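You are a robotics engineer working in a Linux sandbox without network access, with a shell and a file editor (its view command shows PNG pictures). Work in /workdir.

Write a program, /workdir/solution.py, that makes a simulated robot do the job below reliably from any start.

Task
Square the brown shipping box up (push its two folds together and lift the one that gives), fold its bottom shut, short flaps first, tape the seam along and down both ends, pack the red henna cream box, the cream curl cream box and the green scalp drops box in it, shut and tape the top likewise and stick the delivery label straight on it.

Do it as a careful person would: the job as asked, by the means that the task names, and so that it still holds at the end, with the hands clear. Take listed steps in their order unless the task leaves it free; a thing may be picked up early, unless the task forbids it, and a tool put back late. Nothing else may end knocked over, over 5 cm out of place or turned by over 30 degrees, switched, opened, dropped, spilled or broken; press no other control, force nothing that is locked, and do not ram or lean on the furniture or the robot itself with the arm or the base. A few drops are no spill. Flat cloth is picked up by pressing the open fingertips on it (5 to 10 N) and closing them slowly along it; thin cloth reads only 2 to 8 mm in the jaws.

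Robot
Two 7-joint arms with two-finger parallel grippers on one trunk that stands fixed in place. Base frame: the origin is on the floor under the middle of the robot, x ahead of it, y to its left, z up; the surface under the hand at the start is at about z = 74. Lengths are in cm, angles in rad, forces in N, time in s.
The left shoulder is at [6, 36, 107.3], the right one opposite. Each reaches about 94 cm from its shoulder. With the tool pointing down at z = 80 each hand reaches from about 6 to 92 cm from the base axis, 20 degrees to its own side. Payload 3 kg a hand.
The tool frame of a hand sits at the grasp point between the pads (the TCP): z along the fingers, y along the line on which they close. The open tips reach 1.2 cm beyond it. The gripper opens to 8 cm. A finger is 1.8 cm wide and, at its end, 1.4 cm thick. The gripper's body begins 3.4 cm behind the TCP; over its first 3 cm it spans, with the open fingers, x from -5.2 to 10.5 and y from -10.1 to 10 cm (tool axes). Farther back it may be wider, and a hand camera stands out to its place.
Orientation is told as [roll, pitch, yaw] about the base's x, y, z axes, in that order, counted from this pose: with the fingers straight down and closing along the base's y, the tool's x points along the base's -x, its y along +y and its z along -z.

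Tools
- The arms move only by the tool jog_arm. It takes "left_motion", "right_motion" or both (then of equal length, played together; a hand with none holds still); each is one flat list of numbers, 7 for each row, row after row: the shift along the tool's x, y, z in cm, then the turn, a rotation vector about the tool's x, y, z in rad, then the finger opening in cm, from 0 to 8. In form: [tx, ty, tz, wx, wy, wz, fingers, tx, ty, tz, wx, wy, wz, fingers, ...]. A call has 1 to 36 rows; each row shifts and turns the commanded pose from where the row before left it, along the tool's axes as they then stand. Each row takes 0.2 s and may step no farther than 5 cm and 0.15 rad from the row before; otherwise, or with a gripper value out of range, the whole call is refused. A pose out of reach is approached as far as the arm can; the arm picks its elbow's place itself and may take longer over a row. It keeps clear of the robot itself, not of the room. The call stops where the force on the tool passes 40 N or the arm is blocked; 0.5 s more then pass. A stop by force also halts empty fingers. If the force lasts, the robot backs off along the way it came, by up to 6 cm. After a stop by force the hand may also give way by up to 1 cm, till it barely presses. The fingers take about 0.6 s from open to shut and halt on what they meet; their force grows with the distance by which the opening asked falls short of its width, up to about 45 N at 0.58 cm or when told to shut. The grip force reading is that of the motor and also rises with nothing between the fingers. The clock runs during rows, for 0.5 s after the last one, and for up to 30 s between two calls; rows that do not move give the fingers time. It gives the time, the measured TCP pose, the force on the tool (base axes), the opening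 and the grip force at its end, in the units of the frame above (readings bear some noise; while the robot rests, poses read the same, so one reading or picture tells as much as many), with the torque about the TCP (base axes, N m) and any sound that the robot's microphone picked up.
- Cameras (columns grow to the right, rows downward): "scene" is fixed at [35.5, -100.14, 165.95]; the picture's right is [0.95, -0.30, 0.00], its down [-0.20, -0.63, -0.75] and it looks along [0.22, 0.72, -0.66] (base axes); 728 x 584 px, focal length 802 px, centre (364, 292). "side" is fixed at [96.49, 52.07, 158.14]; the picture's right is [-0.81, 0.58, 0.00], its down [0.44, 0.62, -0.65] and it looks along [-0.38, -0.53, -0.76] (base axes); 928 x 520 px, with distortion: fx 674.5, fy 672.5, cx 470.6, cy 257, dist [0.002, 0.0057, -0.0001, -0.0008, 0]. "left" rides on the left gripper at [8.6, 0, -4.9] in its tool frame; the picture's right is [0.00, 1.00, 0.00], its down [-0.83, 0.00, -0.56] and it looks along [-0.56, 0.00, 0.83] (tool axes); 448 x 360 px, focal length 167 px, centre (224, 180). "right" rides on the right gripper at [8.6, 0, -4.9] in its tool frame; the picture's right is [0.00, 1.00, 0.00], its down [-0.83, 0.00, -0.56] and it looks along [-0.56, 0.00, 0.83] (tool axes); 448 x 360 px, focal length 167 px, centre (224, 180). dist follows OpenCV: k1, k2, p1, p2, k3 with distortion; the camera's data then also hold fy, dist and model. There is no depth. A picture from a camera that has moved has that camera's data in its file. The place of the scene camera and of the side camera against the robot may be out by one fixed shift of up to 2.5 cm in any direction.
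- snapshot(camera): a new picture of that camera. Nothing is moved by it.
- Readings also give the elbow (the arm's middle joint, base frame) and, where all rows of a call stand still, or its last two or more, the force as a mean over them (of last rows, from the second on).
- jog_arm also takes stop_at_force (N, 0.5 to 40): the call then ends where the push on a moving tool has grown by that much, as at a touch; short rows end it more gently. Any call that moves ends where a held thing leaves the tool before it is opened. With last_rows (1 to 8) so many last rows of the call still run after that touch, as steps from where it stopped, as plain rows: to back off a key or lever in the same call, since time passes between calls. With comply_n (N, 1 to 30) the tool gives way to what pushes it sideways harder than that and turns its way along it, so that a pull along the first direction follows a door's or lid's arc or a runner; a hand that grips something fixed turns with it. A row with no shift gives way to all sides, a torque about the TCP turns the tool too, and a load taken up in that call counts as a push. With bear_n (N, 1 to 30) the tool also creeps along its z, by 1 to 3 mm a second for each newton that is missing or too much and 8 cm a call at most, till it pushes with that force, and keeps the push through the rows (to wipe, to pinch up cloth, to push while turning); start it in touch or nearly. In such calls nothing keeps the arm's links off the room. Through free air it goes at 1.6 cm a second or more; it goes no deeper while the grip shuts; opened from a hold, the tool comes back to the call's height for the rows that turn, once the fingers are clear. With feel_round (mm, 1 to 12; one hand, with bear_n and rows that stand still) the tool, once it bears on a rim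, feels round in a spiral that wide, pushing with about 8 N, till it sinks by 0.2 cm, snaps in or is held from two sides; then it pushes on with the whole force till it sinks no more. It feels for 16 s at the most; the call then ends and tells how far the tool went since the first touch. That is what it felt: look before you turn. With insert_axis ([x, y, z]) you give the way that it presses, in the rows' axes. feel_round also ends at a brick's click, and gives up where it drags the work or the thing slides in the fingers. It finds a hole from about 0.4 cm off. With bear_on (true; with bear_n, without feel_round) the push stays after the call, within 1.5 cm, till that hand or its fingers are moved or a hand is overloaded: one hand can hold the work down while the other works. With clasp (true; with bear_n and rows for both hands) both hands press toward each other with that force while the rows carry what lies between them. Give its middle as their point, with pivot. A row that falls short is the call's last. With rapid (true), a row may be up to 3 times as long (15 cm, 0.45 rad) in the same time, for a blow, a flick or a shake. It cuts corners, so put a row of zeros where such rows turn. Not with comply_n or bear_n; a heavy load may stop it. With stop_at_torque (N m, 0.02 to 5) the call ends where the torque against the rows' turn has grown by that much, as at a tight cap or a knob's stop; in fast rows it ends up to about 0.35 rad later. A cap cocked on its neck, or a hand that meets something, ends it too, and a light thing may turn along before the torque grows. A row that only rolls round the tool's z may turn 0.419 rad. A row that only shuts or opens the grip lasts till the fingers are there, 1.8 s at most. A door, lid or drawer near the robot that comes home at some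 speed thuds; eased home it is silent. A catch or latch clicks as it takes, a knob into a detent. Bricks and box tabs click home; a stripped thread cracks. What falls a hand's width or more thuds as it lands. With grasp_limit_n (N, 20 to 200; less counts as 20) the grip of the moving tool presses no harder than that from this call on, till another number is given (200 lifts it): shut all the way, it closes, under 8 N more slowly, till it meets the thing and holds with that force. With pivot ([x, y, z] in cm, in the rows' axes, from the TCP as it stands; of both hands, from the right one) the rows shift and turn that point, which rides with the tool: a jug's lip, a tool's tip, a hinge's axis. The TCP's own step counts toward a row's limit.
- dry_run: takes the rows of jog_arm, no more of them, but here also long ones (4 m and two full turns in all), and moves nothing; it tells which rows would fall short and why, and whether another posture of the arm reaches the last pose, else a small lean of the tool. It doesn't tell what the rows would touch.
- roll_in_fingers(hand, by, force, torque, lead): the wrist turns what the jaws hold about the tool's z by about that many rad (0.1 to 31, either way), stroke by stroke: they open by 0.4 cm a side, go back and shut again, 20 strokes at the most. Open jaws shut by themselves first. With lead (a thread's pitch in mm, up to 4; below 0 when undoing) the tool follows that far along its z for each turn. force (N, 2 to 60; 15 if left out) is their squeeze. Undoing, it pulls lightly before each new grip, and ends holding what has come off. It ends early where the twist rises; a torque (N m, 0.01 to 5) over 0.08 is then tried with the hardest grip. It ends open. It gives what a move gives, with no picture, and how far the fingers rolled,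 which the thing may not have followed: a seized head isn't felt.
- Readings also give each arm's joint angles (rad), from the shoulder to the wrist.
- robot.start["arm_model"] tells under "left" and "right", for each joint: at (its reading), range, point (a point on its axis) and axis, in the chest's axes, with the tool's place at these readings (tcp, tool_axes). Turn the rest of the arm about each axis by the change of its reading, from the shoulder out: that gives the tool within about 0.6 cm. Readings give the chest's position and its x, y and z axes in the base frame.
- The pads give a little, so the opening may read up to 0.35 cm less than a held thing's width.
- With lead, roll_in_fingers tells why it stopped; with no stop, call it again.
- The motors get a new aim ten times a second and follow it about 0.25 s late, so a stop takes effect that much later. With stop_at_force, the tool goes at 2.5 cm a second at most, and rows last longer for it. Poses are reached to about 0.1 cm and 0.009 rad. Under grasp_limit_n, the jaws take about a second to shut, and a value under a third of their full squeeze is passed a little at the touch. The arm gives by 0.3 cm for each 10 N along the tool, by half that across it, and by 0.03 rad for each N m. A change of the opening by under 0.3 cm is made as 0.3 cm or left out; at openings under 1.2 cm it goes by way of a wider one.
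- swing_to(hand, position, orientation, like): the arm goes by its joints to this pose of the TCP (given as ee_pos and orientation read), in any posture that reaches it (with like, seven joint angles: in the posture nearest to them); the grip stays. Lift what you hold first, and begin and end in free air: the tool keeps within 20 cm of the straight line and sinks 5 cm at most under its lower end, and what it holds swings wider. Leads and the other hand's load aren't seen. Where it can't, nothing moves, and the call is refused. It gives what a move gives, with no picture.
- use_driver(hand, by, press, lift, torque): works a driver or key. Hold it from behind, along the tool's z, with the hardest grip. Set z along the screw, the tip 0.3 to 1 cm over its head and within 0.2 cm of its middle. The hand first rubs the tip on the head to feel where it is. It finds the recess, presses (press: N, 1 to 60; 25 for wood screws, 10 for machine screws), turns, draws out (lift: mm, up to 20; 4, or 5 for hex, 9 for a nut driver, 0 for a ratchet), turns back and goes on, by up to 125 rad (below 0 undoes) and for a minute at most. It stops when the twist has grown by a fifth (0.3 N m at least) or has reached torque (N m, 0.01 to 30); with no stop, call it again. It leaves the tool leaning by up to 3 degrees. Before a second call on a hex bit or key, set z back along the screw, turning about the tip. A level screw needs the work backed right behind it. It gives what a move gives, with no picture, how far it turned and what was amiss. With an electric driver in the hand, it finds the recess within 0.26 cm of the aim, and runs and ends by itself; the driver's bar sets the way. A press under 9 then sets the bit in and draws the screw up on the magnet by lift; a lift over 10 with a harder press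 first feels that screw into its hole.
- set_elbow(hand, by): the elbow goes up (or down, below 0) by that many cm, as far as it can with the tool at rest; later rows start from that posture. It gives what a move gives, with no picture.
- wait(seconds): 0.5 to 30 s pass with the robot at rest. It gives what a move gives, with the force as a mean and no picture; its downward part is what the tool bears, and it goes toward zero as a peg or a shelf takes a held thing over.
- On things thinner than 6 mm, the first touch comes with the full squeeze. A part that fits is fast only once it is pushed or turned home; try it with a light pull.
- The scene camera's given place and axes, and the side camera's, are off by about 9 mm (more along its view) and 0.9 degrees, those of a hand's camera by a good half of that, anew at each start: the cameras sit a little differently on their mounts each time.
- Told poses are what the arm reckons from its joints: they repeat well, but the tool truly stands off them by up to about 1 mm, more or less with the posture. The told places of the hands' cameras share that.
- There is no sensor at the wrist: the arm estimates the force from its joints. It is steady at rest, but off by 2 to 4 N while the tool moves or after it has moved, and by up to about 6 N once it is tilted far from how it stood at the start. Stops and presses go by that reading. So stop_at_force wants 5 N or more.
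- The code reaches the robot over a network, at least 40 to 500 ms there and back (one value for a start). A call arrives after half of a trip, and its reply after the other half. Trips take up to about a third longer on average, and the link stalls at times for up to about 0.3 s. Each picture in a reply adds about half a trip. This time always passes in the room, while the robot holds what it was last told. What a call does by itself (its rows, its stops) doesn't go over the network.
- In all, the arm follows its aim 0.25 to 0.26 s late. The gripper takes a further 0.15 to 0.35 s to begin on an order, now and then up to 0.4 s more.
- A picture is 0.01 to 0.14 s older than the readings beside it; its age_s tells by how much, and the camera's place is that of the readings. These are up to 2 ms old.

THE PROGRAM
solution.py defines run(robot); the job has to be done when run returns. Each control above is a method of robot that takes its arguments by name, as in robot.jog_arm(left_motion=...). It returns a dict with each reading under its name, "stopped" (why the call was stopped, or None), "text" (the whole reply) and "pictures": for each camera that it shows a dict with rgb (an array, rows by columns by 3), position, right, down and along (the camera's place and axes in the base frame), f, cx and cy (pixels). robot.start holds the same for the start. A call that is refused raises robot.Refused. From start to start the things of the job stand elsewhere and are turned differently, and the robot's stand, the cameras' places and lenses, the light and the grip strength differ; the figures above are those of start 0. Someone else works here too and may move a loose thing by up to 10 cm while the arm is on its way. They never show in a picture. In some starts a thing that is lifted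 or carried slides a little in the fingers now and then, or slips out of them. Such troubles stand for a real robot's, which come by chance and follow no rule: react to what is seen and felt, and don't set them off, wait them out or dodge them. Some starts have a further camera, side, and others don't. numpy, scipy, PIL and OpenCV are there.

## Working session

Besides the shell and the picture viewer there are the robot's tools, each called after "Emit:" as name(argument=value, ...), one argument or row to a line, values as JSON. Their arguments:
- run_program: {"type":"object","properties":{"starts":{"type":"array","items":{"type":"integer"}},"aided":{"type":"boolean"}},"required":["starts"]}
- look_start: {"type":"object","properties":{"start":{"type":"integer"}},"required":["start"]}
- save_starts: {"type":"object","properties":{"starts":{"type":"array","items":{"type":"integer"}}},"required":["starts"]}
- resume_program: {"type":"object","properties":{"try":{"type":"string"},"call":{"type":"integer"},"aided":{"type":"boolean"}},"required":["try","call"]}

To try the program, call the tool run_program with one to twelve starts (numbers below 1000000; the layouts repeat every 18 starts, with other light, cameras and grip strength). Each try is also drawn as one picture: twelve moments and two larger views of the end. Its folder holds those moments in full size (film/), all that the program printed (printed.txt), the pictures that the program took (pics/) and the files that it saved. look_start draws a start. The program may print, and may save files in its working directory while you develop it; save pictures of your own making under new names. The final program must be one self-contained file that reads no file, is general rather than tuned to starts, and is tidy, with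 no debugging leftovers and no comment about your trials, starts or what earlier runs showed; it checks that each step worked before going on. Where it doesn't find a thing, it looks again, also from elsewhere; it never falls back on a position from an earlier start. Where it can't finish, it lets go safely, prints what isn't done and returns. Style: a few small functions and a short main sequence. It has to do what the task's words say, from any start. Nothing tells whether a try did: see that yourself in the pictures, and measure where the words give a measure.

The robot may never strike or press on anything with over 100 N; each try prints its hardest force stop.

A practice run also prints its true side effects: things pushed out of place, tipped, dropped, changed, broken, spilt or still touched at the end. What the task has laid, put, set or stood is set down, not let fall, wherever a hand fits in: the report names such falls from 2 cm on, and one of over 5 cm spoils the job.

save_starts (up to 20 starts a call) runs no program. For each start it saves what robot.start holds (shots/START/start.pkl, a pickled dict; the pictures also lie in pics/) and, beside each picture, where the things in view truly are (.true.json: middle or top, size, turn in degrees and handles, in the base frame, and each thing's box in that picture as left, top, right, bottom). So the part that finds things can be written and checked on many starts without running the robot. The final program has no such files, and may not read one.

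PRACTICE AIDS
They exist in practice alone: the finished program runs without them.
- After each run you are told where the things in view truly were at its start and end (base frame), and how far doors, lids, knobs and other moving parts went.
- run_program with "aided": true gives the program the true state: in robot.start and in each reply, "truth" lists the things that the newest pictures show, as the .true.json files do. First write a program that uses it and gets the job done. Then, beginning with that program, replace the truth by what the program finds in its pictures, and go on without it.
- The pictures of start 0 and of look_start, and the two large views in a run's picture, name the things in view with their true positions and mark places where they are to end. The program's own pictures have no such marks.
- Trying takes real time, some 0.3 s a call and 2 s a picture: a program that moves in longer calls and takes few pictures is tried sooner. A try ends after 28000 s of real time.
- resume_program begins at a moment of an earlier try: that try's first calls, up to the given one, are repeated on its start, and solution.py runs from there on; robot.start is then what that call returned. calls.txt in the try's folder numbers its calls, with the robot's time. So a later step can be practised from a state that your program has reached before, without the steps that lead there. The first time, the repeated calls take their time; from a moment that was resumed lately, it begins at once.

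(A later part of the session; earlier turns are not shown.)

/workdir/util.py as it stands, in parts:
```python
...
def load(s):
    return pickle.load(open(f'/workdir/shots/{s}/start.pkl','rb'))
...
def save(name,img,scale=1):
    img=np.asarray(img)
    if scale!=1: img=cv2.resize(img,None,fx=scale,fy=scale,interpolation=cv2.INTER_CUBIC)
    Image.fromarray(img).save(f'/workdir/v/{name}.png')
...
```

Emit:
run_program(
  starts=[206,207,208,209,210,211],
)

```text
start 206: the program ran to its end; ended at 904 s after 469 calls; force stops 0; side effects: none; picture: runs/103_start206/film.png
truly, at the start (base frame, cm): red henna cream box middle [77.5, 14.9, 75.8], turned -92.0 degrees; brown shipping box inside top [60.0, -21.5, 82.8], turned -142.0 degrees; cream curl cream box middle [63.4, -0.2, 75.9], turned -105.0 degrees; green scalp drops box middle [59.2, 12.4, 75.8], turned 29.0 degrees; delivery label middle [89.0, -1.4, 81.5], turned -66.0 degrees; brown shipping box front top flap middle [68.6, -32.4, 74.2], turned to 0.0 degrees (shut 90.0, open 0.0); brown shipping box left top flap middle [71.1, -29.9, 74.9], turned to 0.0 degrees (shut 90.0, open 0.0); brown shipping box left wall middle [65.5, -22.9, 74.9], turned to 2.0 degrees (shut 90.0, open 0.0); brown shipping box back top flap middle [55.3, -42.9, 75.2], turned to 0.0 degrees (shut 90.0, open 0.0); brown shipping box back wall middle [49.5, -35.6, 75.2], turned to 178.0 degrees (shut 90.0, open 0.0); brown shipping box right top flap middle [52.3, -44.8, 74.5], turned to -0.0 degrees (shut 90.0, open 0.0); brown shipping box right wall middle [46.7, -37.8, 74.5], turned to 2.0 degrees (shut 90.0, open 0.0); brown shipping box front bottom flap middle [57.0, -17.7, 74.2],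 turned to 0.0 degrees (shut 90.0, open 0.0); brown shipping box left bottom flap middle [60.0, -15.8, 74.9], turned to 0.0 degrees (shut 90.0, open 0.0); brown shipping box back bottom flap middle [43.6, -28.2, 75.2], turned to 0.0 degrees (shut 90.0, open 0.0); brown shipping box right bottom flap middle [41.1, -30.7, 74.5], turned to -0.0 degrees (shut 90.0, open 0.0)
truly, at the end (base frame, cm): brown shipping box middle [49.7, -24.1, 79.2], turned 160.0 degrees; red henna cream box middle [52.8, -15.7, 80.1], turned 161.0 degrees; brown shipping box inside top [52.7, -16.0, 74.8], turned 160.0 degrees; cream curl cream box middle [54.8, -16.3, 76.5], turned 160.0 degrees; green scalp drops box middle [49.8, -14.6, 76.4], turned -21.0 degrees; delivery label middle [51.2, -19.6, 84.5], turned -110.0 degrees; brown shipping box front top flap middle [51.2, -20.1, 84.3], turned to 90.2 degrees (shut 90.0, open 0.0); brown shipping box left top flap middle [59.8, -18.7, 83.9], turned to 89.9 degrees (shut 90.0, open 0.0); brown shipping box right top flap middle [45.1, -13.0, 83.9], turned to 89.9 degrees (shut 90.0, open 0.0); brown shipping box left wall middle [63.9, -20.1, 79.2], turned to 88.0 degrees (shut 90.0, open 0.0); red tape gun middle [72.6, -61.8, 76.9], turned 9.0 degrees; brown shipping box back top flap middle [53.7, -11.7, 84.3], turned to 90.2 degrees (shut 90.0, open 0.0); brown shipping box front bottom flap middle [51.2, -20.1, 74.2], turned to 90.0 degrees (shut 90.0, open 0.0); brown shipping box back wall middle [55.2, -7.6, 79.2], turned to 92.0 degrees (shut 90.0, open 0.0)
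truly, parts that move: brown shipping box front top flap turns from 90 (shut) to 0 (open) degrees: 0 at the start, 0 to 90.3 on the way, 90.2 at the end; brown shipping box left top flap turns from 90 (shut) to 0 (open) degrees: 0 at the start, 0 to 148.2 on the way, 89.9 at the end; brown shipping box left wall turns from 90 (shut) to 0 (open) degrees: 2 at the start, 2 to 99.5 on the way, 88 at the end; brown shipping box back top flap turns from 90 (shut) to 0 (open) degrees: 0 at the start, -1.5 to 90.3 on the way, 90.2 at the end; brown shipping box back wall turns from 90 (shut) to 0 (open) degrees: 178 at the start, 80.5 to 178 on the way, 92 at the end; brown shipping box right top flap turns from 90 (shut) to 0 (open) degrees: -0 at the start, -0 to 147.2 on the way, 89.9 at the end; brown shipping box right wall turns from 90 (shut) to 0 (open) degrees: 2 at the start, 2 to 99.5 on the way, 88 at the end; brown shipping box front bottom flap turns from 90 (shut) to 0 (open) degrees: 0 at the start, -4.5 to 90.4 on the way, 90 at the end
Trouble with packing the red carton: the red slipped out of the hand

start 207: the program ran to its end; ended at 778 s after 384 calls; force stops 0; side effects: none; picture: runs/103_start207/film.png
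truly, at the start (base frame, cm): brown shipping box middle [71.3, -13.0, 74.2], turned -119.0 degrees; red henna cream box middle [57.2, 6.6, 75.8], turned 89.0 degrees; brown shipping box inside top [67.4, -10.9, 82.8], turned -119.0 degrees; cream curl cream box middle [58.1, 18.9, 75.9], turned -94.0 degrees; green scalp drops box middle [55.3, 30.1, 75.8], turned -72.0 degrees; delivery label middle [78.4, 14.7, 81.5], turned -72.0 degrees; label feeder middle [80.8, 15.5, 77.7], turned -72.0 degrees; brown shipping box back bottom flap middle [54.9, -23.4, 75.2], turned to 0.0 degrees (shut 90.0, open 0.0); brown shipping box right bottom flap middle [53.5, -26.6, 74.5], turned to -0.0 degrees (shut 90.0, open 0.0); brown shipping box back wall middle [63.1, -27.9, 75.2], turned to 178.0 degrees (shut 90.0, open 0.0); brown shipping box right wall middle [61.4, -31.0, 74.5], turned to 2.0 degrees (shut 90.0, open 0.0); brown shipping box front bottom flap middle [63.1, -8.5, 74.2], turned to 0.0 degrees (shut 90.0, open 0.0); brown shipping box back top flap middle [71.3, -32.4, 75.2], turned to 0.0 degrees (shut 90.0, open 0.0); brown shipping box right top flap middle [69.2, -35.3, 74.5], turned to -0.0 degrees (shut 90.0, open 0.0); brown shipping box left bottom flap middle [65.1, -5.6, 74.9], turned to 0.0 degrees (shut 90.0, open 0.0); brown shipping box left wall middle [73.0, -10.0, 74.9], turned to 2.0 degrees (shut 90.0, open 0.0)
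truly, at the end (base frame, cm): brown shipping box middle [59.4, -22.7, 79.2], turned -150.0 degrees; red henna cream box middle [54.8, -14.9, 80.1], turned 31.0 degrees; brown shipping box inside top [55.0, -15.2, 74.8], turned -150.0 degrees; cream curl cream box middle [56.7, -13.9, 76.5], turned -151.0 degrees; green scalp drops box middle [52.0, -16.5, 76.4], turned 30.0 degrees; delivery label middle [57.5, -18.5, 84.5], turned -60.0 degrees; brown shipping box right top flap middle [48.0, -19.2, 83.9], turned to 90.0 degrees (shut 90.0, open 0.0); brown shipping box front top flap middle [57.2, -19.0, 84.3], turned to 90.2 degrees (shut 90.0, open 0.0); brown shipping box right wall middle [44.3, -21.4, 79.2], turned to 88.9 degrees (shut 90.0, open 0.0); red tape gun middle [72.5, -49.1, 76.9], turned 32.0 degrees; brown shipping box back wall middle [50.4, -7.9, 79.2], turned to 91.1 degrees (shut 90.0, open 0.0); brown shipping box back top flap middle [52.5, -11.6, 84.3], turned to 90.2 degrees (shut 90.0, open 0.0); brown shipping box right bottom flap middle [48.0, -19.2, 74.5], turned to 89.7 degrees (shut 90.0, open 0.0)
truly, parts that move: brown shipping box back bottom flap turns from 90 (shut) to 0 (open) degrees: 0 at the start, -6.8 to 90.4 on the way, 90 at the end; brown shipping box right bottom flap turns from 90 (shut) to 0 (open) degrees: -0 at the start, -0 to 148.6 on the way, 89.7 at the end; brown shipping box back wall turns from 90 (shut) to 0 (open) degrees: 178 at the start, 80.8 to 178 on the way, 91.1 at the end; brown shipping box right wall turns from 90 (shut) to 0 (open) degrees: 2 at the start, 2 to 99.2 on the way, 88.9 at the end; brown shipping box front bottom flap turns from 90 (shut) to 0 (open) degrees: 0 at the start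, -4.9 to 90.4 on the way, 90 at the end; brown shipping box back top flap turns from 90 (shut) to 0 (open) degrees: 0 at the start, -0.8 to 90.3 on the way, 90.2 at the end; brown shipping box right top flap turns from 90 (shut) to 0 (open) degrees: -0 at the start, -0 to 149.1 on the way, 90 at the end; brown shipping box left bottom flap turns from 90 (shut) to 0 (open) degrees: 0 at the start, 0 to 148.3 on the way, 89.7 at the end

start 208: the program ran to its end; ended at 800 s after 406 calls; force stops 0; side effects: none; picture: runs/103_start208/film.png
truly, at the start (base frame, cm): brown shipping box middle [57.6, -13.2, 74.2], turned -75.0 degrees; red henna cream box middle [57.1, 4.3, 75.8], turned -89.0 degrees; brown shipping box inside top [53.3, -14.4, 82.8], turned -75.0 degrees; cream curl cream box middle [52.4, 17.6, 75.9], turned 50.0 degrees; green scalp drops box middle [67.0, 35.8, 75.8], turned 93.0 degrees; delivery label middle [76.6, 8.7, 81.5], turned -55.0 degrees; brown shipping box back wall middle [62.0, -29.7, 75.2], turned to 178.0 degrees (shut 90.0, open 0.0); brown shipping box back top flap middle [71.0, -27.3, 75.2], turned to 0.0 degrees (shut 90.0, open 0.0); brown shipping box right wall middle [62.9, -33.1, 74.5], turned to 2.0 degrees (shut 90.0, open 0.0); brown shipping box back bottom flap middle [52.9, -32.1, 75.2], turned to 0.0 degrees (shut 90.0, open 0.0); brown shipping box front top flap middle [66.7, -10.8, 74.2], turned to 0.0 degrees (shut 90.0, open 0.0); brown shipping box left wall middle [56.7, -9.8, 74.9], turned to 2.0 degrees (shut 90.0, open 0.0); label feeder middle [78.7, 10.3, 77.7], turned -55.0 degrees; brown shipping box left top flap middle [65.4, -7.5, 74.9], turned to 0.0 degrees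 (shut 90.0, open 0.0); brown shipping box right bottom flap middle [54.2, -35.4, 74.5], turned to -0.0 degrees (shut 90.0, open 0.0); brown shipping box front bottom flap middle [48.5, -15.7, 74.2], turned to 0.0 degrees (shut 90.0, open 0.0)
truly, at the end (base frame, cm): brown shipping box middle [53.7, -26.5, 79.2], turned 175.0 degrees; red henna cream box middle [54.3, -17.7, 80.1], turned 176.0 degrees; brown shipping box inside top [54.5, -17.9, 74.8], turned 175.0 degrees; cream curl cream box middle [56.6, -17.8, 76.5], turned -5.0 degrees; green scalp drops box middle [51.4, -17.3, 76.4], turned -5.0 degrees; delivery label middle [54.0, -21.7, 84.5], turned -96.0 degrees; brown shipping box front top flap middle [54.1, -22.2, 84.3], turned to 90.2 degrees (shut 90.0, open 0.0); red tape gun middle [68.9, -48.9, 76.9], turned 3.0 degrees; brown shipping box right top flap middle [46.5, -17.0, 83.9], turned to 89.9 degrees (shut 90.0, open 0.0); brown shipping box left top flap middle [62.2, -18.7, 83.9], turned to 89.9 degrees (shut 90.0, open 0.0); brown shipping box back top flap middle [54.6, -13.5, 84.3], turned to 90.2 degrees (shut 90.0, open 0.0); brown shipping box right wall middle [42.2, -16.7, 79.2], turned to 88.7 degrees (shut 90.0, open 0.0); brown shipping box front bottom flap middle [54.1, -22.2, 74.2], turned to 90.0 degrees (shut 90.0, open 0.0); brown shipping box left wall middle [66.5, -19.0, 79.2], turned to 88.7 degrees (shut 90.0, open 0.0)
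truly, parts that move: brown shipping box back wall turns from 90 (shut) to 0 (open) degrees: 178 at the start, 80.4 to 178 on the way, 91.3 at the end; brown shipping box back top flap turns from 90 (shut) to 0 (open) degrees: 0 at the start, -2.5 to 90.3 on the way, 90.2 at the end; brown shipping box right wall turns from 90 (shut) to 0 (open) degrees: 2 at the start, 2 to 99.6 on the way, 88.7 at the end; brown shipping box back bottom flap turns from 90 (shut) to 0 (open) degrees: 0 at the start, -7.7 to 90.5 on the way, 90 at the end; brown shipping box front top flap turns from 90 (shut) to 0 (open) degrees: 0 at the start, 0 to 90.3 on the way, 90.2 at the end; brown shipping box left wall turns from 90 (shut) to 0 (open) degrees: 2 at the start, 2 to 99.7 on the way, 88.7 at the end; brown shipping box left top flap turns from 90 (shut) to 0 (open) degrees: 0 at the start, 0 to 147.3 on the way, 89.9 at the end; brown shipping box right bottom flap turns from 90 (shut) to 0 (open) degrees: -0 at the start, -0 to 144.7 on the way, 89.7 at the end

start 209: the program ran to its end; ended at 847 s after 406 calls; force stops 0; side effects: none; picture: runs/103_start209/film.png
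truly, at the start (base frame, cm): brown shipping box middle [53.9, -17.8, 74.2], turned -80.0 degrees; red henna cream box middle [54.9, 1.3, 75.8], turned -98.0 degrees; brown shipping box inside top [49.5, -18.6, 82.8], turned -80.0 degrees; cream curl cream box middle [54.3, 10.4, 75.9], turned -87.0 degrees; green scalp drops box middle [60.0, 19.9, 75.8], turned -96.0 degrees; delivery label middle [74.9, 15.3, 81.5], turned -121.0 degrees; brown shipping box back wall middle [56.8, -34.5, 75.2], turned to 178.0 degrees (shut 90.0, open 0.0); brown shipping box back top flap middle [66.1, -32.9, 75.2], turned to 0.0 degrees (shut 90.0, open 0.0); label feeder middle [77.2, 13.9, 77.7], turned -121.0 degrees; brown shipping box right wall middle [57.4, -38.0, 74.5], turned to 2.0 degrees (shut 90.0, open 0.0); brown shipping box back bottom flap middle [47.6, -36.2, 75.2], turned to 0.0 degrees (shut 90.0, open 0.0); brown shipping box right top flap middle [66.3, -36.4, 74.5], turned to -0.0 degrees (shut 90.0, open 0.0); brown shipping box right bottom flap middle [48.6, -39.6, 74.5], turned to -0.0 degrees (shut 90.0, open 0.0); brown shipping box front top flap middle [63.1, -16.2, 74.2], turned to 0.0 degrees (shut 90.0, open 0.0); brown shipping box left wall middle [53.2, -14.4, 74.9], turned to 2.0 degrees (shut 90.0, open 0.0); brown shipping box front bottom flap middle [44.6, -19.5, 74.2], turned to 0.0 degrees (shut 90.0, open 0.0)
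truly, at the end (base frame, cm): brown shipping box middle [58.5, -23.0, 79.2], turned -152.0 degrees; red henna cream box middle [53.5, -14.4, 80.1], turned -150.0 degrees; brown shipping box inside top [54.3, -15.4, 74.8], turned -152.0 degrees; cream curl cream box middle [56.0, -14.2, 76.5], turned -151.0 degrees; green scalp drops box middle [51.4, -16.8, 76.4], turned -151.0 degrees; delivery label middle [56.1, -18.8, 84.5], turned -61.0 degrees; brown shipping box right top flap middle [47.2, -19.1, 83.9], turned to 90.0 degrees (shut 90.0, open 0.0); brown shipping box front top flap middle [56.4, -19.2, 84.3], turned to 90.2 degrees (shut 90.0, open 0.0); brown shipping box right wall middle [43.4, -21.3, 79.2], turned to 88.6 degrees (shut 90.0, open 0.0); red tape gun middle [73.0, -54.8, 76.9], turned 0.0 degrees; brown shipping box back top flap middle [51.9, -11.7, 84.3], turned to 90.2 degrees (shut 90.0, open 0.0); label feeder middle [77.2, 14.0, 77.7], turned -121.0 degrees; brown shipping box back wall middle [49.9, -7.9, 79.2], turned to 91.4 degrees (shut 90.0, open 0.0)
truly, parts that move: brown shipping box back wall turns from 90 (shut) to 0 (open) degrees: 178 at the start, 80.6 to 178 on the way, 91.4 at the end; brown shipping box back top flap turns from 90 (shut) to 0 (open) degrees: 0 at the start, -1.9 to 90.3 on the way, 90.2 at the end; brown shipping box right wall turns from 90 (shut) to 0 (open) degrees: 2 at the start, 2 to 99.4 on the way, 88.6 at the end; brown shipping box back bottom flap turns from 90 (shut) to 0 (open) degrees: 0 at the start, -6.8 to 90.4 on the way, 90 at the end; brown shipping box right top flap turns from 90 (shut) to 0 (open) degrees: -0 at the start, -0 to 147.4 on the way, 90 at the end; brown shipping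 box right bottom flap turns from 90 (shut) to 0 (open) degrees: -0 at the start, -0 to 145.8 on the way, 89.7 at the end; brown shipping box front top flap turns from 90 (shut) to 0 (open) degrees: 0 at the start, 0 to 90.3 on the way, 90.2 at the end; brown shipping box left wall turns from 90 (shut) to 0 (open) degrees: 2 at the start, 2 to 99.4 on the way, 88.6 at the end

start 210: the program ran to its end; ended at 845 s after 378 calls; force stops 0; side effects: none; picture: runs/103_start210/film.png
truly, at the start (base frame, cm): brown shipping box middle [54.1, -9.5, 74.2], turned -71.0 degrees; red henna cream box middle [65.4, 13.2, 75.8], turned -95.0 degrees; brown shipping box inside top [49.9, -10.9, 82.8], turned -71.0 degrees; cream curl cream box middle [37.2, 13.4, 75.9], turned -18.0 degrees; green scalp drops box middle [67.4, 26.5, 75.8], turned 94.0 degrees; delivery label middle [79.1, 12.4, 81.5], turned -90.0 degrees; brown shipping box back wall middle [59.7, -25.5, 75.2], turned to 178.0 degrees (shut 90.0, open 0.0); brown shipping box left wall middle [52.9, -6.1, 74.9], turned to 2.0 degrees (shut 90.0, open 0.0); brown shipping box back top flap middle [68.6, -22.4, 75.2], turned to 0.0 degrees (shut 90.0, open 0.0); brown shipping box front top flap middle [62.9, -6.4, 74.2], turned to 0.0 degrees (shut 90.0, open 0.0); brown shipping box back bottom flap middle [50.9, -28.6, 75.2], turned to 0.0 degrees (shut 90.0, open 0.0); brown shipping box left top flap middle [61.4, -3.2, 74.9], turned to 0.0 degrees (shut 90.0, open 0.0); brown shipping box front bottom flap middle [45.2, -12.6, 74.2], turned to 0.0 degrees (shut 90.0, open 0.0); brown shipping box left bottom flap middle [44.4, -9.1, 74.9], turned to 0.0 degrees (shut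 90.0, open 0.0); brown shipping box right bottom flap middle [52.4, -31.8, 74.5], turned to -0.0 degrees (shut 90.0, open 0.0); shipping box leaflet middle [93.1, -18.2, 87.3], turned -108.0 degrees
truly, at the end (base frame, cm): brown shipping box middle [59.0, -23.0, 79.2], turned -150.0 degrees; red henna cream box middle [54.7, -15.2, 80.1], turned -150.0 degrees; brown shipping box inside top [54.7, -15.4, 74.8], turned -150.0 degrees; cream curl cream box middle [56.5, -13.9, 76.5], turned 28.0 degrees; green scalp drops box middle [52.1, -16.7, 76.4], turned -150.0 degrees; delivery label middle [56.5, -19.0, 84.5], turned -60.0 degrees; brown shipping box right top flap middle [47.8, -19.4, 83.9], turned to 90.0 degrees (shut 90.0, open 0.0); brown shipping box front top flap middle [56.9, -19.2, 84.3], turned to 90.2 degrees (shut 90.0, open 0.0); brown shipping box right wall middle [44.1, -21.5, 79.2], turned to 89.5 degrees (shut 90.0, open 0.0); brown shipping box back top flap middle [52.4, -11.7, 84.3], turned to 90.2 degrees (shut 90.0, open 0.0); brown shipping box back wall middle [50.3, -8.0, 79.2], turned to 90.5 degrees (shut 90.0, open 0.0); brown shipping box right bottom flap middle [47.8, -19.4, 74.5], turned to 89.7 degrees (shut 90.0, open 0.0); red tape gun middle [77.7, -51.9, 76.9], turned 1.0 degrees
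truly, parts that move: brown shipping box back wall turns from 90 (shut) to 0 (open) degrees: 178 at the start, 80.7 to 178 on the way, 90.5 at the end; brown shipping box left wall turns from 90 (shut) to 0 (open) degrees: 2 at the start, 2 to 99.3 on the way, 89.5 at the end; brown shipping box back top flap turns from 90 (shut) to 0 (open) degrees: 0 at the start, -1.4 to 90.3 on the way, 90.2 at the end; brown shipping box front top flap turns from 90 (shut) to 0 (open) degrees: 0 at the start, -1.6 to 90.3 on the way, 90.2 at the end; brown shipping box back bottom flap turns from 90 (shut) to 0 (open) degrees: 0 at the start, -7.5 to 90.5 on the way, 90 at the end; brown shipping box left top flap turns from 90 (shut) to 0 (open) degrees: 0 at the start, -1 to 148 on the way, 90 at the end; brown shipping box front bottom flap turns from 90 (shut) to 0 (open) degrees: 0 at the start, -4.5 to 90.3 on the way, 90 at the end; brown shipping box left bottom flap turns from 90 (shut) to 0 (open) degrees: 0 at the start, 0 to 144.6 on the way, 89.7 at the end

start 211: the program ran to its end; ended at 918 s after 425 calls; force stops 0; side effects: none; picture: runs/103_start211/film.png
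truly, at the start (base frame, cm): brown shipping box middle [59.2, -21.8, 74.2], turned -1.0 degrees; red henna cream box middle [48.0, 1.5, 75.8], turned 91.0 degrees; brown shipping box inside top [59.1, -26.3, 82.8], turned -1.0 degrees; cream curl cream box middle [72.3, 10.1, 75.9], turned -93.0 degrees; green scalp drops box middle [49.9, 19.4, 75.8], turned -23.0 degrees; delivery label middle [68.7, -0.5, 81.5], turned -88.0 degrees; brown shipping box left bottom flap middle [55.6, -30.8, 74.9], turned to 0.0 degrees (shut 90.0, open 0.0); brown shipping box front bottom flap middle [59.1, -31.2, 74.2], turned to 0.0 degrees (shut 90.0, open 0.0); brown shipping box left wall middle [55.7, -21.8, 74.9], turned to 2.0 degrees (shut 90.0, open 0.0); label feeder middle [71.3, -0.4, 77.7], turned -88.0 degrees; brown shipping box back bottom flap middle [76.1, -31.4, 75.2], turned to 0.0 degrees (shut 90.0, open 0.0); brown shipping box left top flap middle [55.8, -12.8, 74.9], turned to 0.0 degrees (shut 90.0, open 0.0); brown shipping box back wall middle [76.2, -22.0, 75.2], turned to 178.0 degrees (shut 90.0, open 0.0); brown shipping box front top flap middle [59.3, -12.5, 74.2], turned to 0.0 degrees (shut 90.0, open 0.0); red tape gun middle [71.7, -62.1, 76.9], turned 3.0 degrees; brown shipping box back top flap middle [76.3, -12.7, 75.2], turned to 0.0 degrees (shut 90.0, open 0.0)
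truly, at the end (base frame, cm): brown shipping box middle [52.5, -31.8, 79.2], turned 180.0 degrees; brown shipping box inside top [52.6, -23.1, 74.8], turned 180.0 degrees; cream curl cream box middle [54.8, -23.3, 76.5], turned 179.0 degrees; green scalp drops box middle [49.5, -23.2, 76.4], turned 0.0 degrees; delivery label middle [52.5, -27.3, 84.5], turned -90.0 degrees; brown shipping box front top flap middle [52.6, -27.5, 84.3], turned to 90.2 degrees (shut 90.0, open 0.0); brown shipping box right top flap middle [44.6, -23.0, 83.9], turned to 89.9 degrees (shut 90.0, open 0.0); brown shipping box left top flap middle [60.3, -23.3, 83.9], turned to 89.9 degrees (shut 90.0, open 0.0); brown shipping box back top flap middle [52.3, -18.8, 84.3], turned to 90.2 degrees (shut 90.0, open 0.0); brown shipping box right wall middle [40.3, -23.0, 79.2], turned to 88.9 degrees (shut 90.0, open 0.0); brown shipping box front bottom flap middle [52.6, -27.5, 74.2], turned to 90.0 degrees (shut 90.0, open 0.0); brown shipping box left wall middle [64.6, -23.2, 79.2], turned to 88.9 degrees (shut 90.0, open 0.0); red tape gun middle [71.7, -62.2, 76.9], turned 3.0 degrees; brown shipping box left bottom flap middle [60.3, -23.3, 74.5], turned to 89.7 degrees (shut 90.0, open 0.0); brown shipping box back wall middle [52.4, -14.5, 79.2], turned to 91.1 degrees (shut 90.0, open 0.0); brown shipping box back bottom flap middle [52.3, -18.8, 74.2], turned to 90.0 degrees (shut 90.0, open 0.0)
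truly, parts that move: brown shipping box left bottom flap turns from 90 (shut) to 0 (open) degrees: 0 at the start, 0 to 145.8 on the way, 89.7 at the end; brown shipping box front bottom flap turns from 90 (shut) to 0 (open) degrees: 0 at the start, -4.3 to 90.5 on the way, 90 at the end; brown shipping box left wall turns from 90 (shut) to 0 (open) degrees: 2 at the start, 2 to 99.7 on the way, 88.9 at the end; brown shipping box back bottom flap turns from 90 (shut) to 0 (open) degrees: 0 at the start, -7.8 to 90.5 on the way, 90 at the end; brown shipping box left top flap turns from 90 (shut) to 0 (open) degrees: 0 at the start, -0.1 to 147 on the way, 89.9 at the end; brown shipping box back wall turns from 90 (shut) to 0 (open) degrees: 178 at the start, 80.3 to 178 on the way, 91.1 at the end; brown shipping box front top flap turns from 90 (shut) to 0 (open) degrees: 0 at the start, -0.8 to 90.3 on the way, 90.2 at the end; brown shipping box back top flap turns from 90 (shut) to 0 (open) degrees: 0 at the start, 0 to 90.3 on the way, 90.2 at the end
```

```bash
cd /workdir; python3 proof.py 103
```

```text
(no output)
```

View /workdir/proof.png

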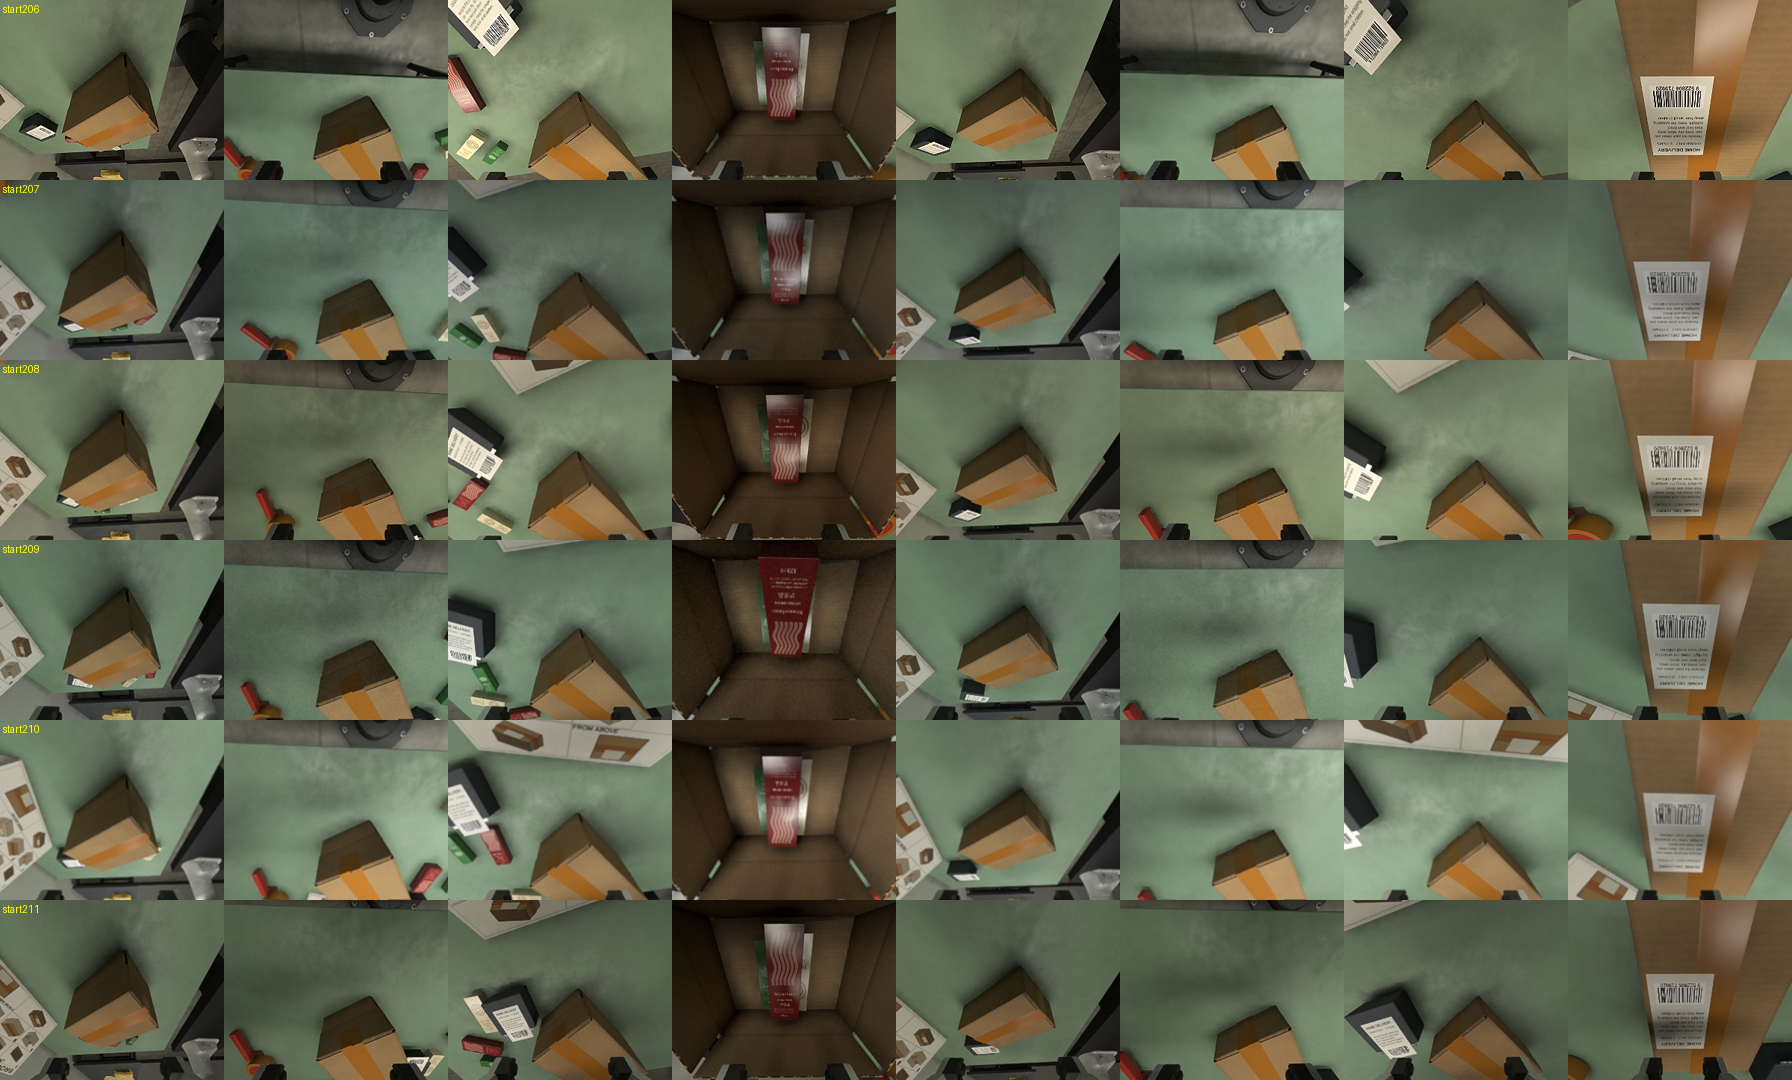

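```bash
cd /workdir && python3 - <<'E'
import glob,json
from PIL import Image
P=sorted(glob.glob('runs/103_start209/pics/*.png')); C=[json.load(open(p[:-3]+'json')) for p in P]
K=[k for k,(p,c) in enumerate(zip(P,C)) if 'left' in p and abs(c['position'][2]-102.15)<.6]
print([(P[k][-12:],C[k]['position'],C[k]['f']) for k in K])
k=K[-1]; ks=[k-1,k,k+1,k+2,k+3,k+4]
S=Image.new('RGB',(448*3,360*2))
for i,j in enumerate(ks): S.paste(Image.open(P[j]),(448*(i%3),360*(i//3)))
S.save('x.png')
E
```

```text
[('269_left.png', [56.74, -9.11, 102.18], 167.0), ('295_left.png', [56.57, -9.03, 102.17], 167.0), ('328_left.png', [56.51, -8.98, 102.21], 167.0)]
```

View /workdir/x.png

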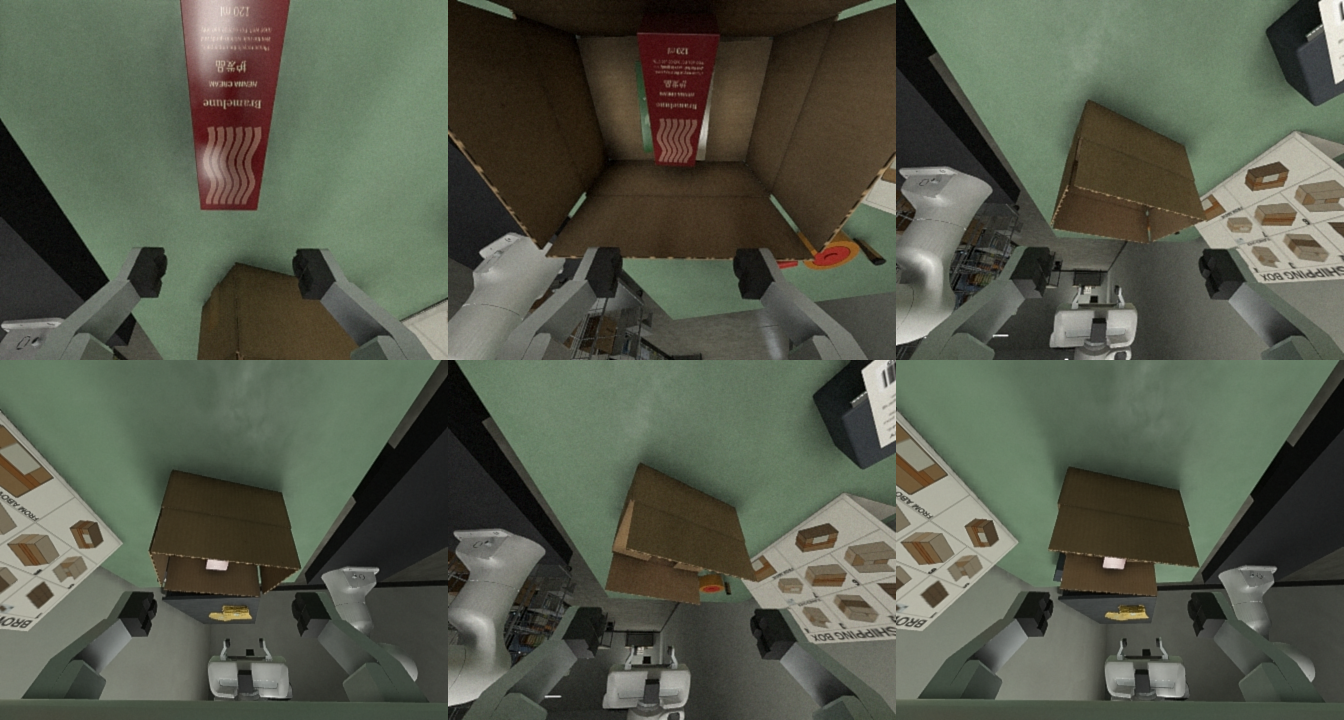

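```bash
cd /workdir && cat > seq.py <<'E'
"""seq.py RUN_startN [from to]: compact list of the calls (durations; snapshots with camera place)"""
import json,glob,sys
d='/workdir/runs/'+sys.argv[1]; a,b=(map(int,sys.argv[2:4]) if len(sys.argv)>2 else (0,9999))
L=[l.split() for l in open(d+'/calls.txt')]
P=sorted(glob.glob(d+'/pics/*.json')); S=[l for l in L if l[3]=='snapshot']; P=P[len(P)-len(S):]
M={l[0]:p for l,p in zip(S,P)}
out=[];t=0
for l in L:
    s=l[3][:2]
    if l[3]=='snapshot':
        c=json.load(open(M[l[0]])); s='[%s %s %.0f,%.0f,%.0f]'%(l[0],M[l[0]].split('/')[-1][:5],*c['position'])
    elif s=='jo': s='%.1f'%(float(l[1])-t)
    t=float(l[1])
    if a<=int(l[0])<=b: out.append(s)
print(' '.join(out))
E
python3 seq.py 103_start209 235 300; cat > solution.py <<'E'
import numpy as np
from scipy.spatial.transform import Rotation
def run(robot):
    R=robot.start; A=Rotation.from_euler('xyz',R['left_orientation']).as_matrix()@np.diag([-1.,1,-1])
    print(R['stopped'], R['text'][:220].replace('\n',' | '))
    for t in robot.snapshot(camera='left')['truth']:
        if 'henna' in t['name'] or 'inside' in t['name']: print(t['name'],t['centre'],t['yaw'],t.get('tilt'),((np.array(t['centre'])-R['left_ee_pos'])@A).round(2))
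E
```

```text
1.0 2.7 [237 278_l 52,30,98] 1.6 [239 280_l 52,30,90] 1.2 2.4 2.3 1.8 1.3 3.2 1.1 2.5 2.3 1.9 1.9 1.4 1.1 [253 295_l 57,-9,102] 1.1 3.7 [256 298_l 50,16,104] [257 299_r 50,-46,104] 4.5 1.7 2.0 [261 303_l 37,21,98] 1.7 [263 305_l 37,21,90] 1.6 1.2 [266 308_l 43,22,98] 1.1 1.1 [269 311_l 44,23,98] 1.7 [271 313_l 44,23,90] 1.2 2.3 2.6 1.7 1.3 3.0 1.1 2.1 2.2 1.7 1.6 1.3 1.2 [285 328_l 57,-9,102] 1.1 2.9 [288 331_l 50,17,104] [289 332_r 50,-46,104] 4.1 5.4 3.9 wa 3.7 1.8 2.5 [297 341_l 50,17,104] [298 342_r 50,-45,104] 3.1 5.2
```

Emit:
resume_program(
  try="103_start209",
  call=278,
  aided=true,
)

```text
start 209: the program crashed; ended at 571 s after 1 calls; force stops 0; side effects: order henna is still touched; picture: runs/104_start209/film.png
truly, at the start (base frame, cm): brown shipping box middle [53.9, -17.8, 74.2], turned -80.0 degrees; red henna cream box middle [54.9, 1.3, 75.8], turned -98.0 degrees; brown shipping box inside top [49.5, -18.6, 82.8], turned -80.0 degrees; cream curl cream box middle [54.3, 10.4, 75.9], turned -87.0 degrees; green scalp drops box middle [60.0, 19.9, 75.8], turned -96.0 degrees; delivery label middle [74.9, 15.3, 81.5], turned -121.0 degrees; brown shipping box back wall middle [56.8, -34.5, 75.2], turned to 178.0 degrees (shut 90.0, open 0.0); brown shipping box back top flap middle [66.1, -32.9, 75.2], turned to 0.0 degrees (shut 90.0, open 0.0); label feeder middle [77.2, 13.9, 77.7], turned -121.0 degrees; brown shipping box right wall middle [57.4, -38.0, 74.5], turned to 2.0 degrees (shut 90.0, open 0.0); brown shipping box back bottom flap middle [47.6, -36.2, 75.2], turned to 0.0 degrees (shut 90.0, open 0.0); brown shipping box right top flap middle [66.3, -36.4, 74.5], turned to -0.0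 degrees (shut 90.0, open 0.0); brown shipping box right bottom flap middle [48.6, -39.6, 74.5], turned to -0.0 degrees (shut 90.0, open 0.0); brown shipping box front top flap middle [63.1, -16.2, 74.2], turned to 0.0 degrees (shut 90.0, open 0.0); brown shipping box left wall middle [53.2, -14.4, 74.9], turned to 2.0 degrees (shut 90.0, open 0.0); brown shipping box front bottom flap middle [44.6, -19.5, 74.2], turned to 0.0 degrees (shut 90.0, open 0.0)
truly, at the end (base frame, cm): brown shipping box middle [51.6, -22.9, 79.2], turned 159.0 degrees; red henna cream box middle [54.8, -12.9, 91.7], turned 159.0 degrees; brown shipping box inside top [54.6, -14.8, 74.8], turned 159.0 degrees; cream curl cream box middle [56.5, -15.3, 76.5], turned 160.0 degrees; green scalp drops box middle [51.6, -13.2, 76.5], turned 160.0 degrees; delivery label middle [74.9, 15.3, 81.5], turned -121.0 degrees; brown shipping box front top flap middle [51.6, -22.8, 88.6], turned to 0.6 degrees (shut 90.0, open 0.0); brown shipping box back top flap middle [57.1, -6.3, 88.6], turned to -1.2 degrees (shut 90.0, open 0.0); brown shipping box right top flap middle [42.9, -10.4, 88.2], turned to 0.0 degrees (shut 90.0, open 0.0); brown shipping box left top flap middle [65.7, -18.9, 88.2], turned to 0.0 degrees (shut 90.0, open 0.0); brown shipping box back wall middle [57.1, -6.4, 79.2], turned to 92.2 degrees (shut 90.0, open 0.0); brown shipping box right wall middle [42.9, -10.4, 79.2], turned to 87.8 degrees (shut 90.0, open 0.0); brown shipping box front bottom flap middle [53.1, -18.9, 74.2], turned to 90.2 degrees (shut 90.0, open 0.0); brown shipping box left wall middle [65.7, -18.9, 79.2], turned to 87.8 degrees (shut 90.0, open 0.0); brown shipping box back bottom flap middle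 [55.6, -10.5, 74.2], turned to 90.2 degrees (shut 90.0, open 0.0); brown shipping box left bottom flap middle [61.6, -17.6, 74.6], turned to 90.0 degrees (shut 90.0, open 0.0)
truly, parts that move: brown shipping box back wall turns from 90 (shut) to 0 (open) degrees: 178 at the start, 80.6 to 178 on the way, 92.2 at the end; brown shipping box back top flap turns from 90 (shut) to 0 (open) degrees: 0 at the start, -1.2 to 1.1 on the way, -1.2 at the end; brown shipping box right wall turns from 90 (shut) to 0 (open) degrees: 2 at the start, 2 to 99.4 on the way, 87.8 at the end; brown shipping box back bottom flap turns from 90 (shut) to 0 (open) degrees: 0 at the start, -6.8 to 90.4 on the way, 90.2 at the end; brown shipping box right top flap turns from 90 (shut) to 0 (open) degrees: -0 at the start, -0 to -0 on the way, 0 at the end; brown shipping box right bottom flap turns from 90 (shut) to 0 (open) degrees: -0 at the start, -0 to 145.8 on the way, 90 at the end; brown shipping box front top flap turns from 90 (shut) to 0 (open) degrees: 0 at the start, 0 to 1.5 on the way, 0.6 at the end; brown shipping box left wall turns from 90 (shut) to 0 (open) degrees: 2 at the start, 2 to 99.4 on the way, 87.8 at the end
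None t: 570.9 | left_ee_pos: [53.2, -17.03, 91.2] | left_orientation: [-0.002, 0.011, -1.937] | left_force: [0.4, 0.9, -1.0] | left_ft_torque: [0.05, -0.01, 0.13] | left_finger_gap: 5.04 | left_grip_force: 18.2 | left_joint angles: [0.611,
red henna cream box [54.8, -12.9, 91.7] 159.0 25 [ 4.43  0.01 -0.45]
Traceback (most recent call last):
  File "solution.py", line 7, in run
    if 'henna' in t['name'] or 'inside' in t['name']: print(t['name'],t['centre'],t['yaw'],t.get('tilt'),((np.array(t['centre'])-R['left_ee_pos'])@A).round(2))
                                                                      ~^^^^^^^^^^
KeyError: 'centre'
```

```bash
cd /workdir && sed -i "s/if 'henna' in t\['name'\] or 'inside' in t\['name'\]:/if 'henna' in t['name']:/" solution.py
```

```text
(no output)
```

Emit:
resume_program(
  try="103_start209",
  call=277,
  aided=true,
)

```text
start 209: the program ran to its end; ended at 570 s after 1 calls; force stops 0; side effects: order henna is still touched; picture: runs/105_start209/film.png
truly, at the start (base frame, cm): brown shipping box middle [53.9, -17.8, 74.2], turned -80.0 degrees; red henna cream box middle [54.9, 1.3, 75.8], turned -98.0 degrees; brown shipping box inside top [49.5, -18.6, 82.8], turned -80.0 degrees; cream curl cream box middle [54.3, 10.4, 75.9], turned -87.0 degrees; green scalp drops box middle [60.0, 19.9, 75.8], turned -96.0 degrees; delivery label middle [74.9, 15.3, 81.5], turned -121.0 degrees; brown shipping box back wall middle [56.8, -34.5, 75.2], turned to 178.0 degrees (shut 90.0, open 0.0); brown shipping box back top flap middle [66.1, -32.9, 75.2], turned to 0.0 degrees (shut 90.0, open 0.0); label feeder middle [77.2, 13.9, 77.7], turned -121.0 degrees; brown shipping box right wall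 middle [57.4, -38.0, 74.5], turned to 2.0 degrees (shut 90.0, open 0.0); brown shipping box back bottom flap middle [47.6, -36.2, 75.2], turned to 0.0 degrees (shut 90.0, open 0.0); brown shipping box right top flap middle [66.3, -36.4, 74.5], turned to -0.0 degrees (shut 90.0, open 0.0); brown shipping box right bottom flap middle [48.6, -39.6, 74.5], turned to -0.0 degrees (shut 90.0, open 0.0); brown shipping box front top flap middle [63.1, -16.2, 74.2], turned to 0.0 degrees (shut 90.0, open 0.0); brown shipping box left wall middle [53.2, -14.4, 74.9], turned to 2.0 degrees (shut 90.0, open 0.0); brown shipping box front bottom flap middle [44.6, -19.5, 74.2], turned to 0.0 degrees (shut 90.0, open 0.0)
truly, at the end (base frame, cm): brown shipping box middle [51.6, -22.9, 79.2], turned 159.0 degrees; red henna cream box middle [54.8, -12.9, 97.8], turned 159.0 degrees; brown shipping box inside top [54.6, -14.8, 74.8], turned 159.0 degrees; cream curl cream box middle [56.5, -15.3, 76.5], turned 160.0 degrees; green scalp drops box middle [51.6, -13.2, 76.5], turned 160.0 degrees; delivery label middle [74.9, 15.3, 81.5], turned -121.0 degrees; brown shipping box front top flap middle [51.6, -22.8, 88.6], turned to 0.6 degrees (shut 90.0, open 0.0); brown shipping box back top flap middle [57.1, -6.4, 88.6], turned to -0.2 degrees (shut 90.0, open 0.0); brown shipping box right top flap middle [42.9, -10.4, 88.2], turned to 0.0 degrees (shut 90.0, open 0.0); brown shipping box left top flap middle [65.7, -18.9, 88.2], turned to 0.0 degrees (shut 90.0, open 0.0); brown shipping box back wall middle [57.1, -6.4, 79.2], turned to 92.2 degrees (shut 90.0, open 0.0); brown shipping box right wall middle [42.9, -10.4, 79.2], turned to 87.8 degrees (shut 90.0, open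 0.0); brown shipping box left wall middle [65.7, -18.9, 79.2], turned to 87.8 degrees (shut 90.0, open 0.0); brown shipping box front bottom flap middle [53.1, -18.9, 74.2], turned to 90.2 degrees (shut 90.0, open 0.0); brown shipping box back bottom flap middle [55.6, -10.5, 74.2], turned to 90.2 degrees (shut 90.0, open 0.0); brown shipping box left bottom flap middle [61.6, -17.6, 74.6], turned to 90.0 degrees (shut 90.0, open 0.0)
truly, parts that move: brown shipping box back wall turns from 90 (shut) to 0 (open) degrees: 178 at the start, 80.6 to 178 on the way, 92.2 at the end; brown shipping box back top flap turns from 90 (shut) to 0 (open) degrees: 0 at the start, -0.2 to 1.1 on the way, -0.2 at the end; brown shipping box right wall turns from 90 (shut) to 0 (open) degrees: 2 at the start, 2 to 99.4 on the way, 87.8 at the end; brown shipping box back bottom flap turns from 90 (shut) to 0 (open) degrees: 0 at the start, -6.8 to 90.4 on the way, 90.2 at the end; brown shipping box right top flap turns from 90 (shut) to 0 (open) degrees: -0 at the start, -0 to -0 on the way, 0 at the end; brown shipping box right bottom flap turns from 90 (shut) to 0 (open) degrees: -0 at the start, -0 to 145.8 on the way, 90 at the end; brown shipping box front top flap turns from 90 (shut) to 0 (open) degrees: 0 at the start, 0 to 1.5 on the way, 0.6 at the end; brown shipping box left wall turns from 90 (shut) to 0 (open) degrees: 2 at the start, 2 to 99.4 on the way, 87.8 at the end
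None t: 569.8 | left_ee_pos: [53.23, -17.04, 99.3] | left_orientation: [-0.002, 0.009, -1.941] | left_force: [1.2, 0.7, -1.8] | left_ft_torque: [-0.03, 0.07, 0.03] | left_finger_gap: 5.04 | left_grip_force: 17.9 | left_joint angles: [0.602
red henna cream box [54.8, -12.9, 97.8] 159.0 0 [ 4.41 -0.03  1.54]
```

Emit:
resume_program(
  try="103_start209",
  call=274,
  aided=true,
)

```text
start 209: the program ran to its end; ended at 564 s after 1 calls; force stops 0; side effects: order henna is still touched; picture: runs/106_start209/film.png
truly, at the start (base frame, cm): brown shipping box middle [53.9, -17.8, 74.2], turned -80.0 degrees; red henna cream box middle [54.9, 1.3, 75.8], turned -98.0 degrees; brown shipping box inside top [49.5, -18.6, 82.8], turned -80.0 degrees; cream curl cream box middle [54.3, 10.4, 75.9], turned -87.0 degrees; green scalp drops box middle [60.0, 19.9, 75.8], turned -96.0 degrees; delivery label middle [74.9, 15.3, 81.5], turned -121.0 degrees; brown shipping box back wall middle [56.8, -34.5, 75.2], turned to 178.0 degrees (shut 90.0, open 0.0); brown shipping box back top flap middle [66.1, -32.9, 75.2], turned to 0.0 degrees (shut 90.0, open 0.0); label feeder middle [77.2, 13.9, 77.7], turned -121.0 degrees; brown shipping box right wall middle [57.4, -38.0, 74.5], turned to 2.0 degrees (shut 90.0, open 0.0); brown shipping box back bottom flap middle [47.6, -36.2, 75.2], turned to 0.0 degrees (shut 90.0, open 0.0); brown shipping box right top flap middle [66.3, -36.4, 74.5], turned to -0.0 degrees (shut 90.0, open 0.0); brown shipping box right bottom flap middle [48.6, -39.6, 74.5], turned to -0.0 degrees (shut 90.0, open 0.0); brown shipping box front top flap middle [63.1, -16.2, 74.2], turned to 0.0 degrees (shut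 90.0, open 0.0); brown shipping box left wall middle [53.2, -14.4, 74.9], turned to 2.0 degrees (shut 90.0, open 0.0); brown shipping box front bottom flap middle [44.6, -19.5, 74.2], turned to 0.0 degrees (shut 90.0, open 0.0)
truly, at the end (base frame, cm): brown shipping box middle [51.6, -22.9, 79.2], turned 159.0 degrees; red henna cream box middle [43.8, 19.1, 75.8], turned -178.0 degrees; brown shipping box inside top [54.6, -14.8, 74.8], turned 159.0 degrees; cream curl cream box middle [56.5, -15.3, 76.5], turned 160.0 degrees; green scalp drops box middle [51.6, -13.2, 76.5], turned 160.0 degrees; delivery label middle [74.9, 15.3, 81.5], turned -121.0 degrees; brown shipping box back wall middle [57.1, -6.4, 79.2], turned to 92.2 degrees (shut 90.0, open 0.0); brown shipping box right wall middle [42.9, -10.4, 79.2], turned to 87.8 degrees (shut 90.0, open 0.0); brown shipping box back top flap middle [57.1, -6.4, 88.6], turned to -0.2 degrees (shut 90.0, open 0.0); brown shipping box right top flap middle [42.9, -10.4, 88.2], turned to 0.0 degrees (shut 90.0, open 0.0); brown shipping box back bottom flap middle [55.6, -10.5, 74.2], turned to 90.2 degrees (shut 90.0, open 0.0); brown shipping box front top flap middle [51.6, -22.8, 88.6], turned to 0.6 degrees (shut 90.0, open 0.0); label feeder middle [77.2, 13.9, 77.7], turned -121.0 degrees; brown shipping box front bottom flap middle [53.1, -18.9, 74.2], turned to 90.2 degrees (shut 90.0, open 0.0); brown shipping box left bottom flap middle [61.6, -17.6, 74.6], turned to 90.0 degrees (shut 90.0, open 0.0); brown shipping box left top flap middle [65.7, -18.9, 88.2], turned to 0.0 degrees (shut 90.0, open 0.0)
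truly, parts that move: brown shipping box back wall turns from 90 (shut) to 0 (open) degrees: 178 at the start, 80.6 to 178 on the way, 92.2 at the end; brown shipping box back top flap turns from 90 (shut) to 0 (open) degrees: 0 at the start, -0.2 to 1.1 on the way, -0.2 at the end; brown shipping box right wall turns from 90 (shut) to 0 (open) degrees: 2 at the start, 2 to 99.4 on the way, 87.8 at the end; brown shipping box back bottom flap turns from 90 (shut) to 0 (open) degrees: 0 at the start, -6.8 to 90.4 on the way, 90.2 at the end; brown shipping box right top flap turns from 90 (shut) to 0 (open) degrees: -0 at the start, -0 to -0 on the way, 0 at the end; brown shipping box right bottom flap turns from 90 (shut) to 0 (open) degrees: -0 at the start, -0 to 145.8 on the way, 90 at the end; brown shipping box front top flap turns from 90 (shut) to 0 (open) degrees: 0 at the start, 0 to 1.5 on the way, 0.6 at the end; brown shipping box left wall turns from 90 (shut) to 0 (open) degrees: 2 at the start, 2 to 99.4 on the way, 87.8 at the end
None t: 563.8 | left_ee_pos: [43.93, 14.71, 77.27] | left_orientation: [0.003, 0.004, -1.539] | left_force: [0.2, -0.8, -0.7] | left_mean force: [0.16, -0.71, -0.47] | left_ft_torque: [0.08, 0.14, 0.09] | left_finger_gap: 5.04 | left_grip_
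red henna cream box [43.8, 19.1, 75.8] -178.0 0 [4.39 0.01 1.49]
```

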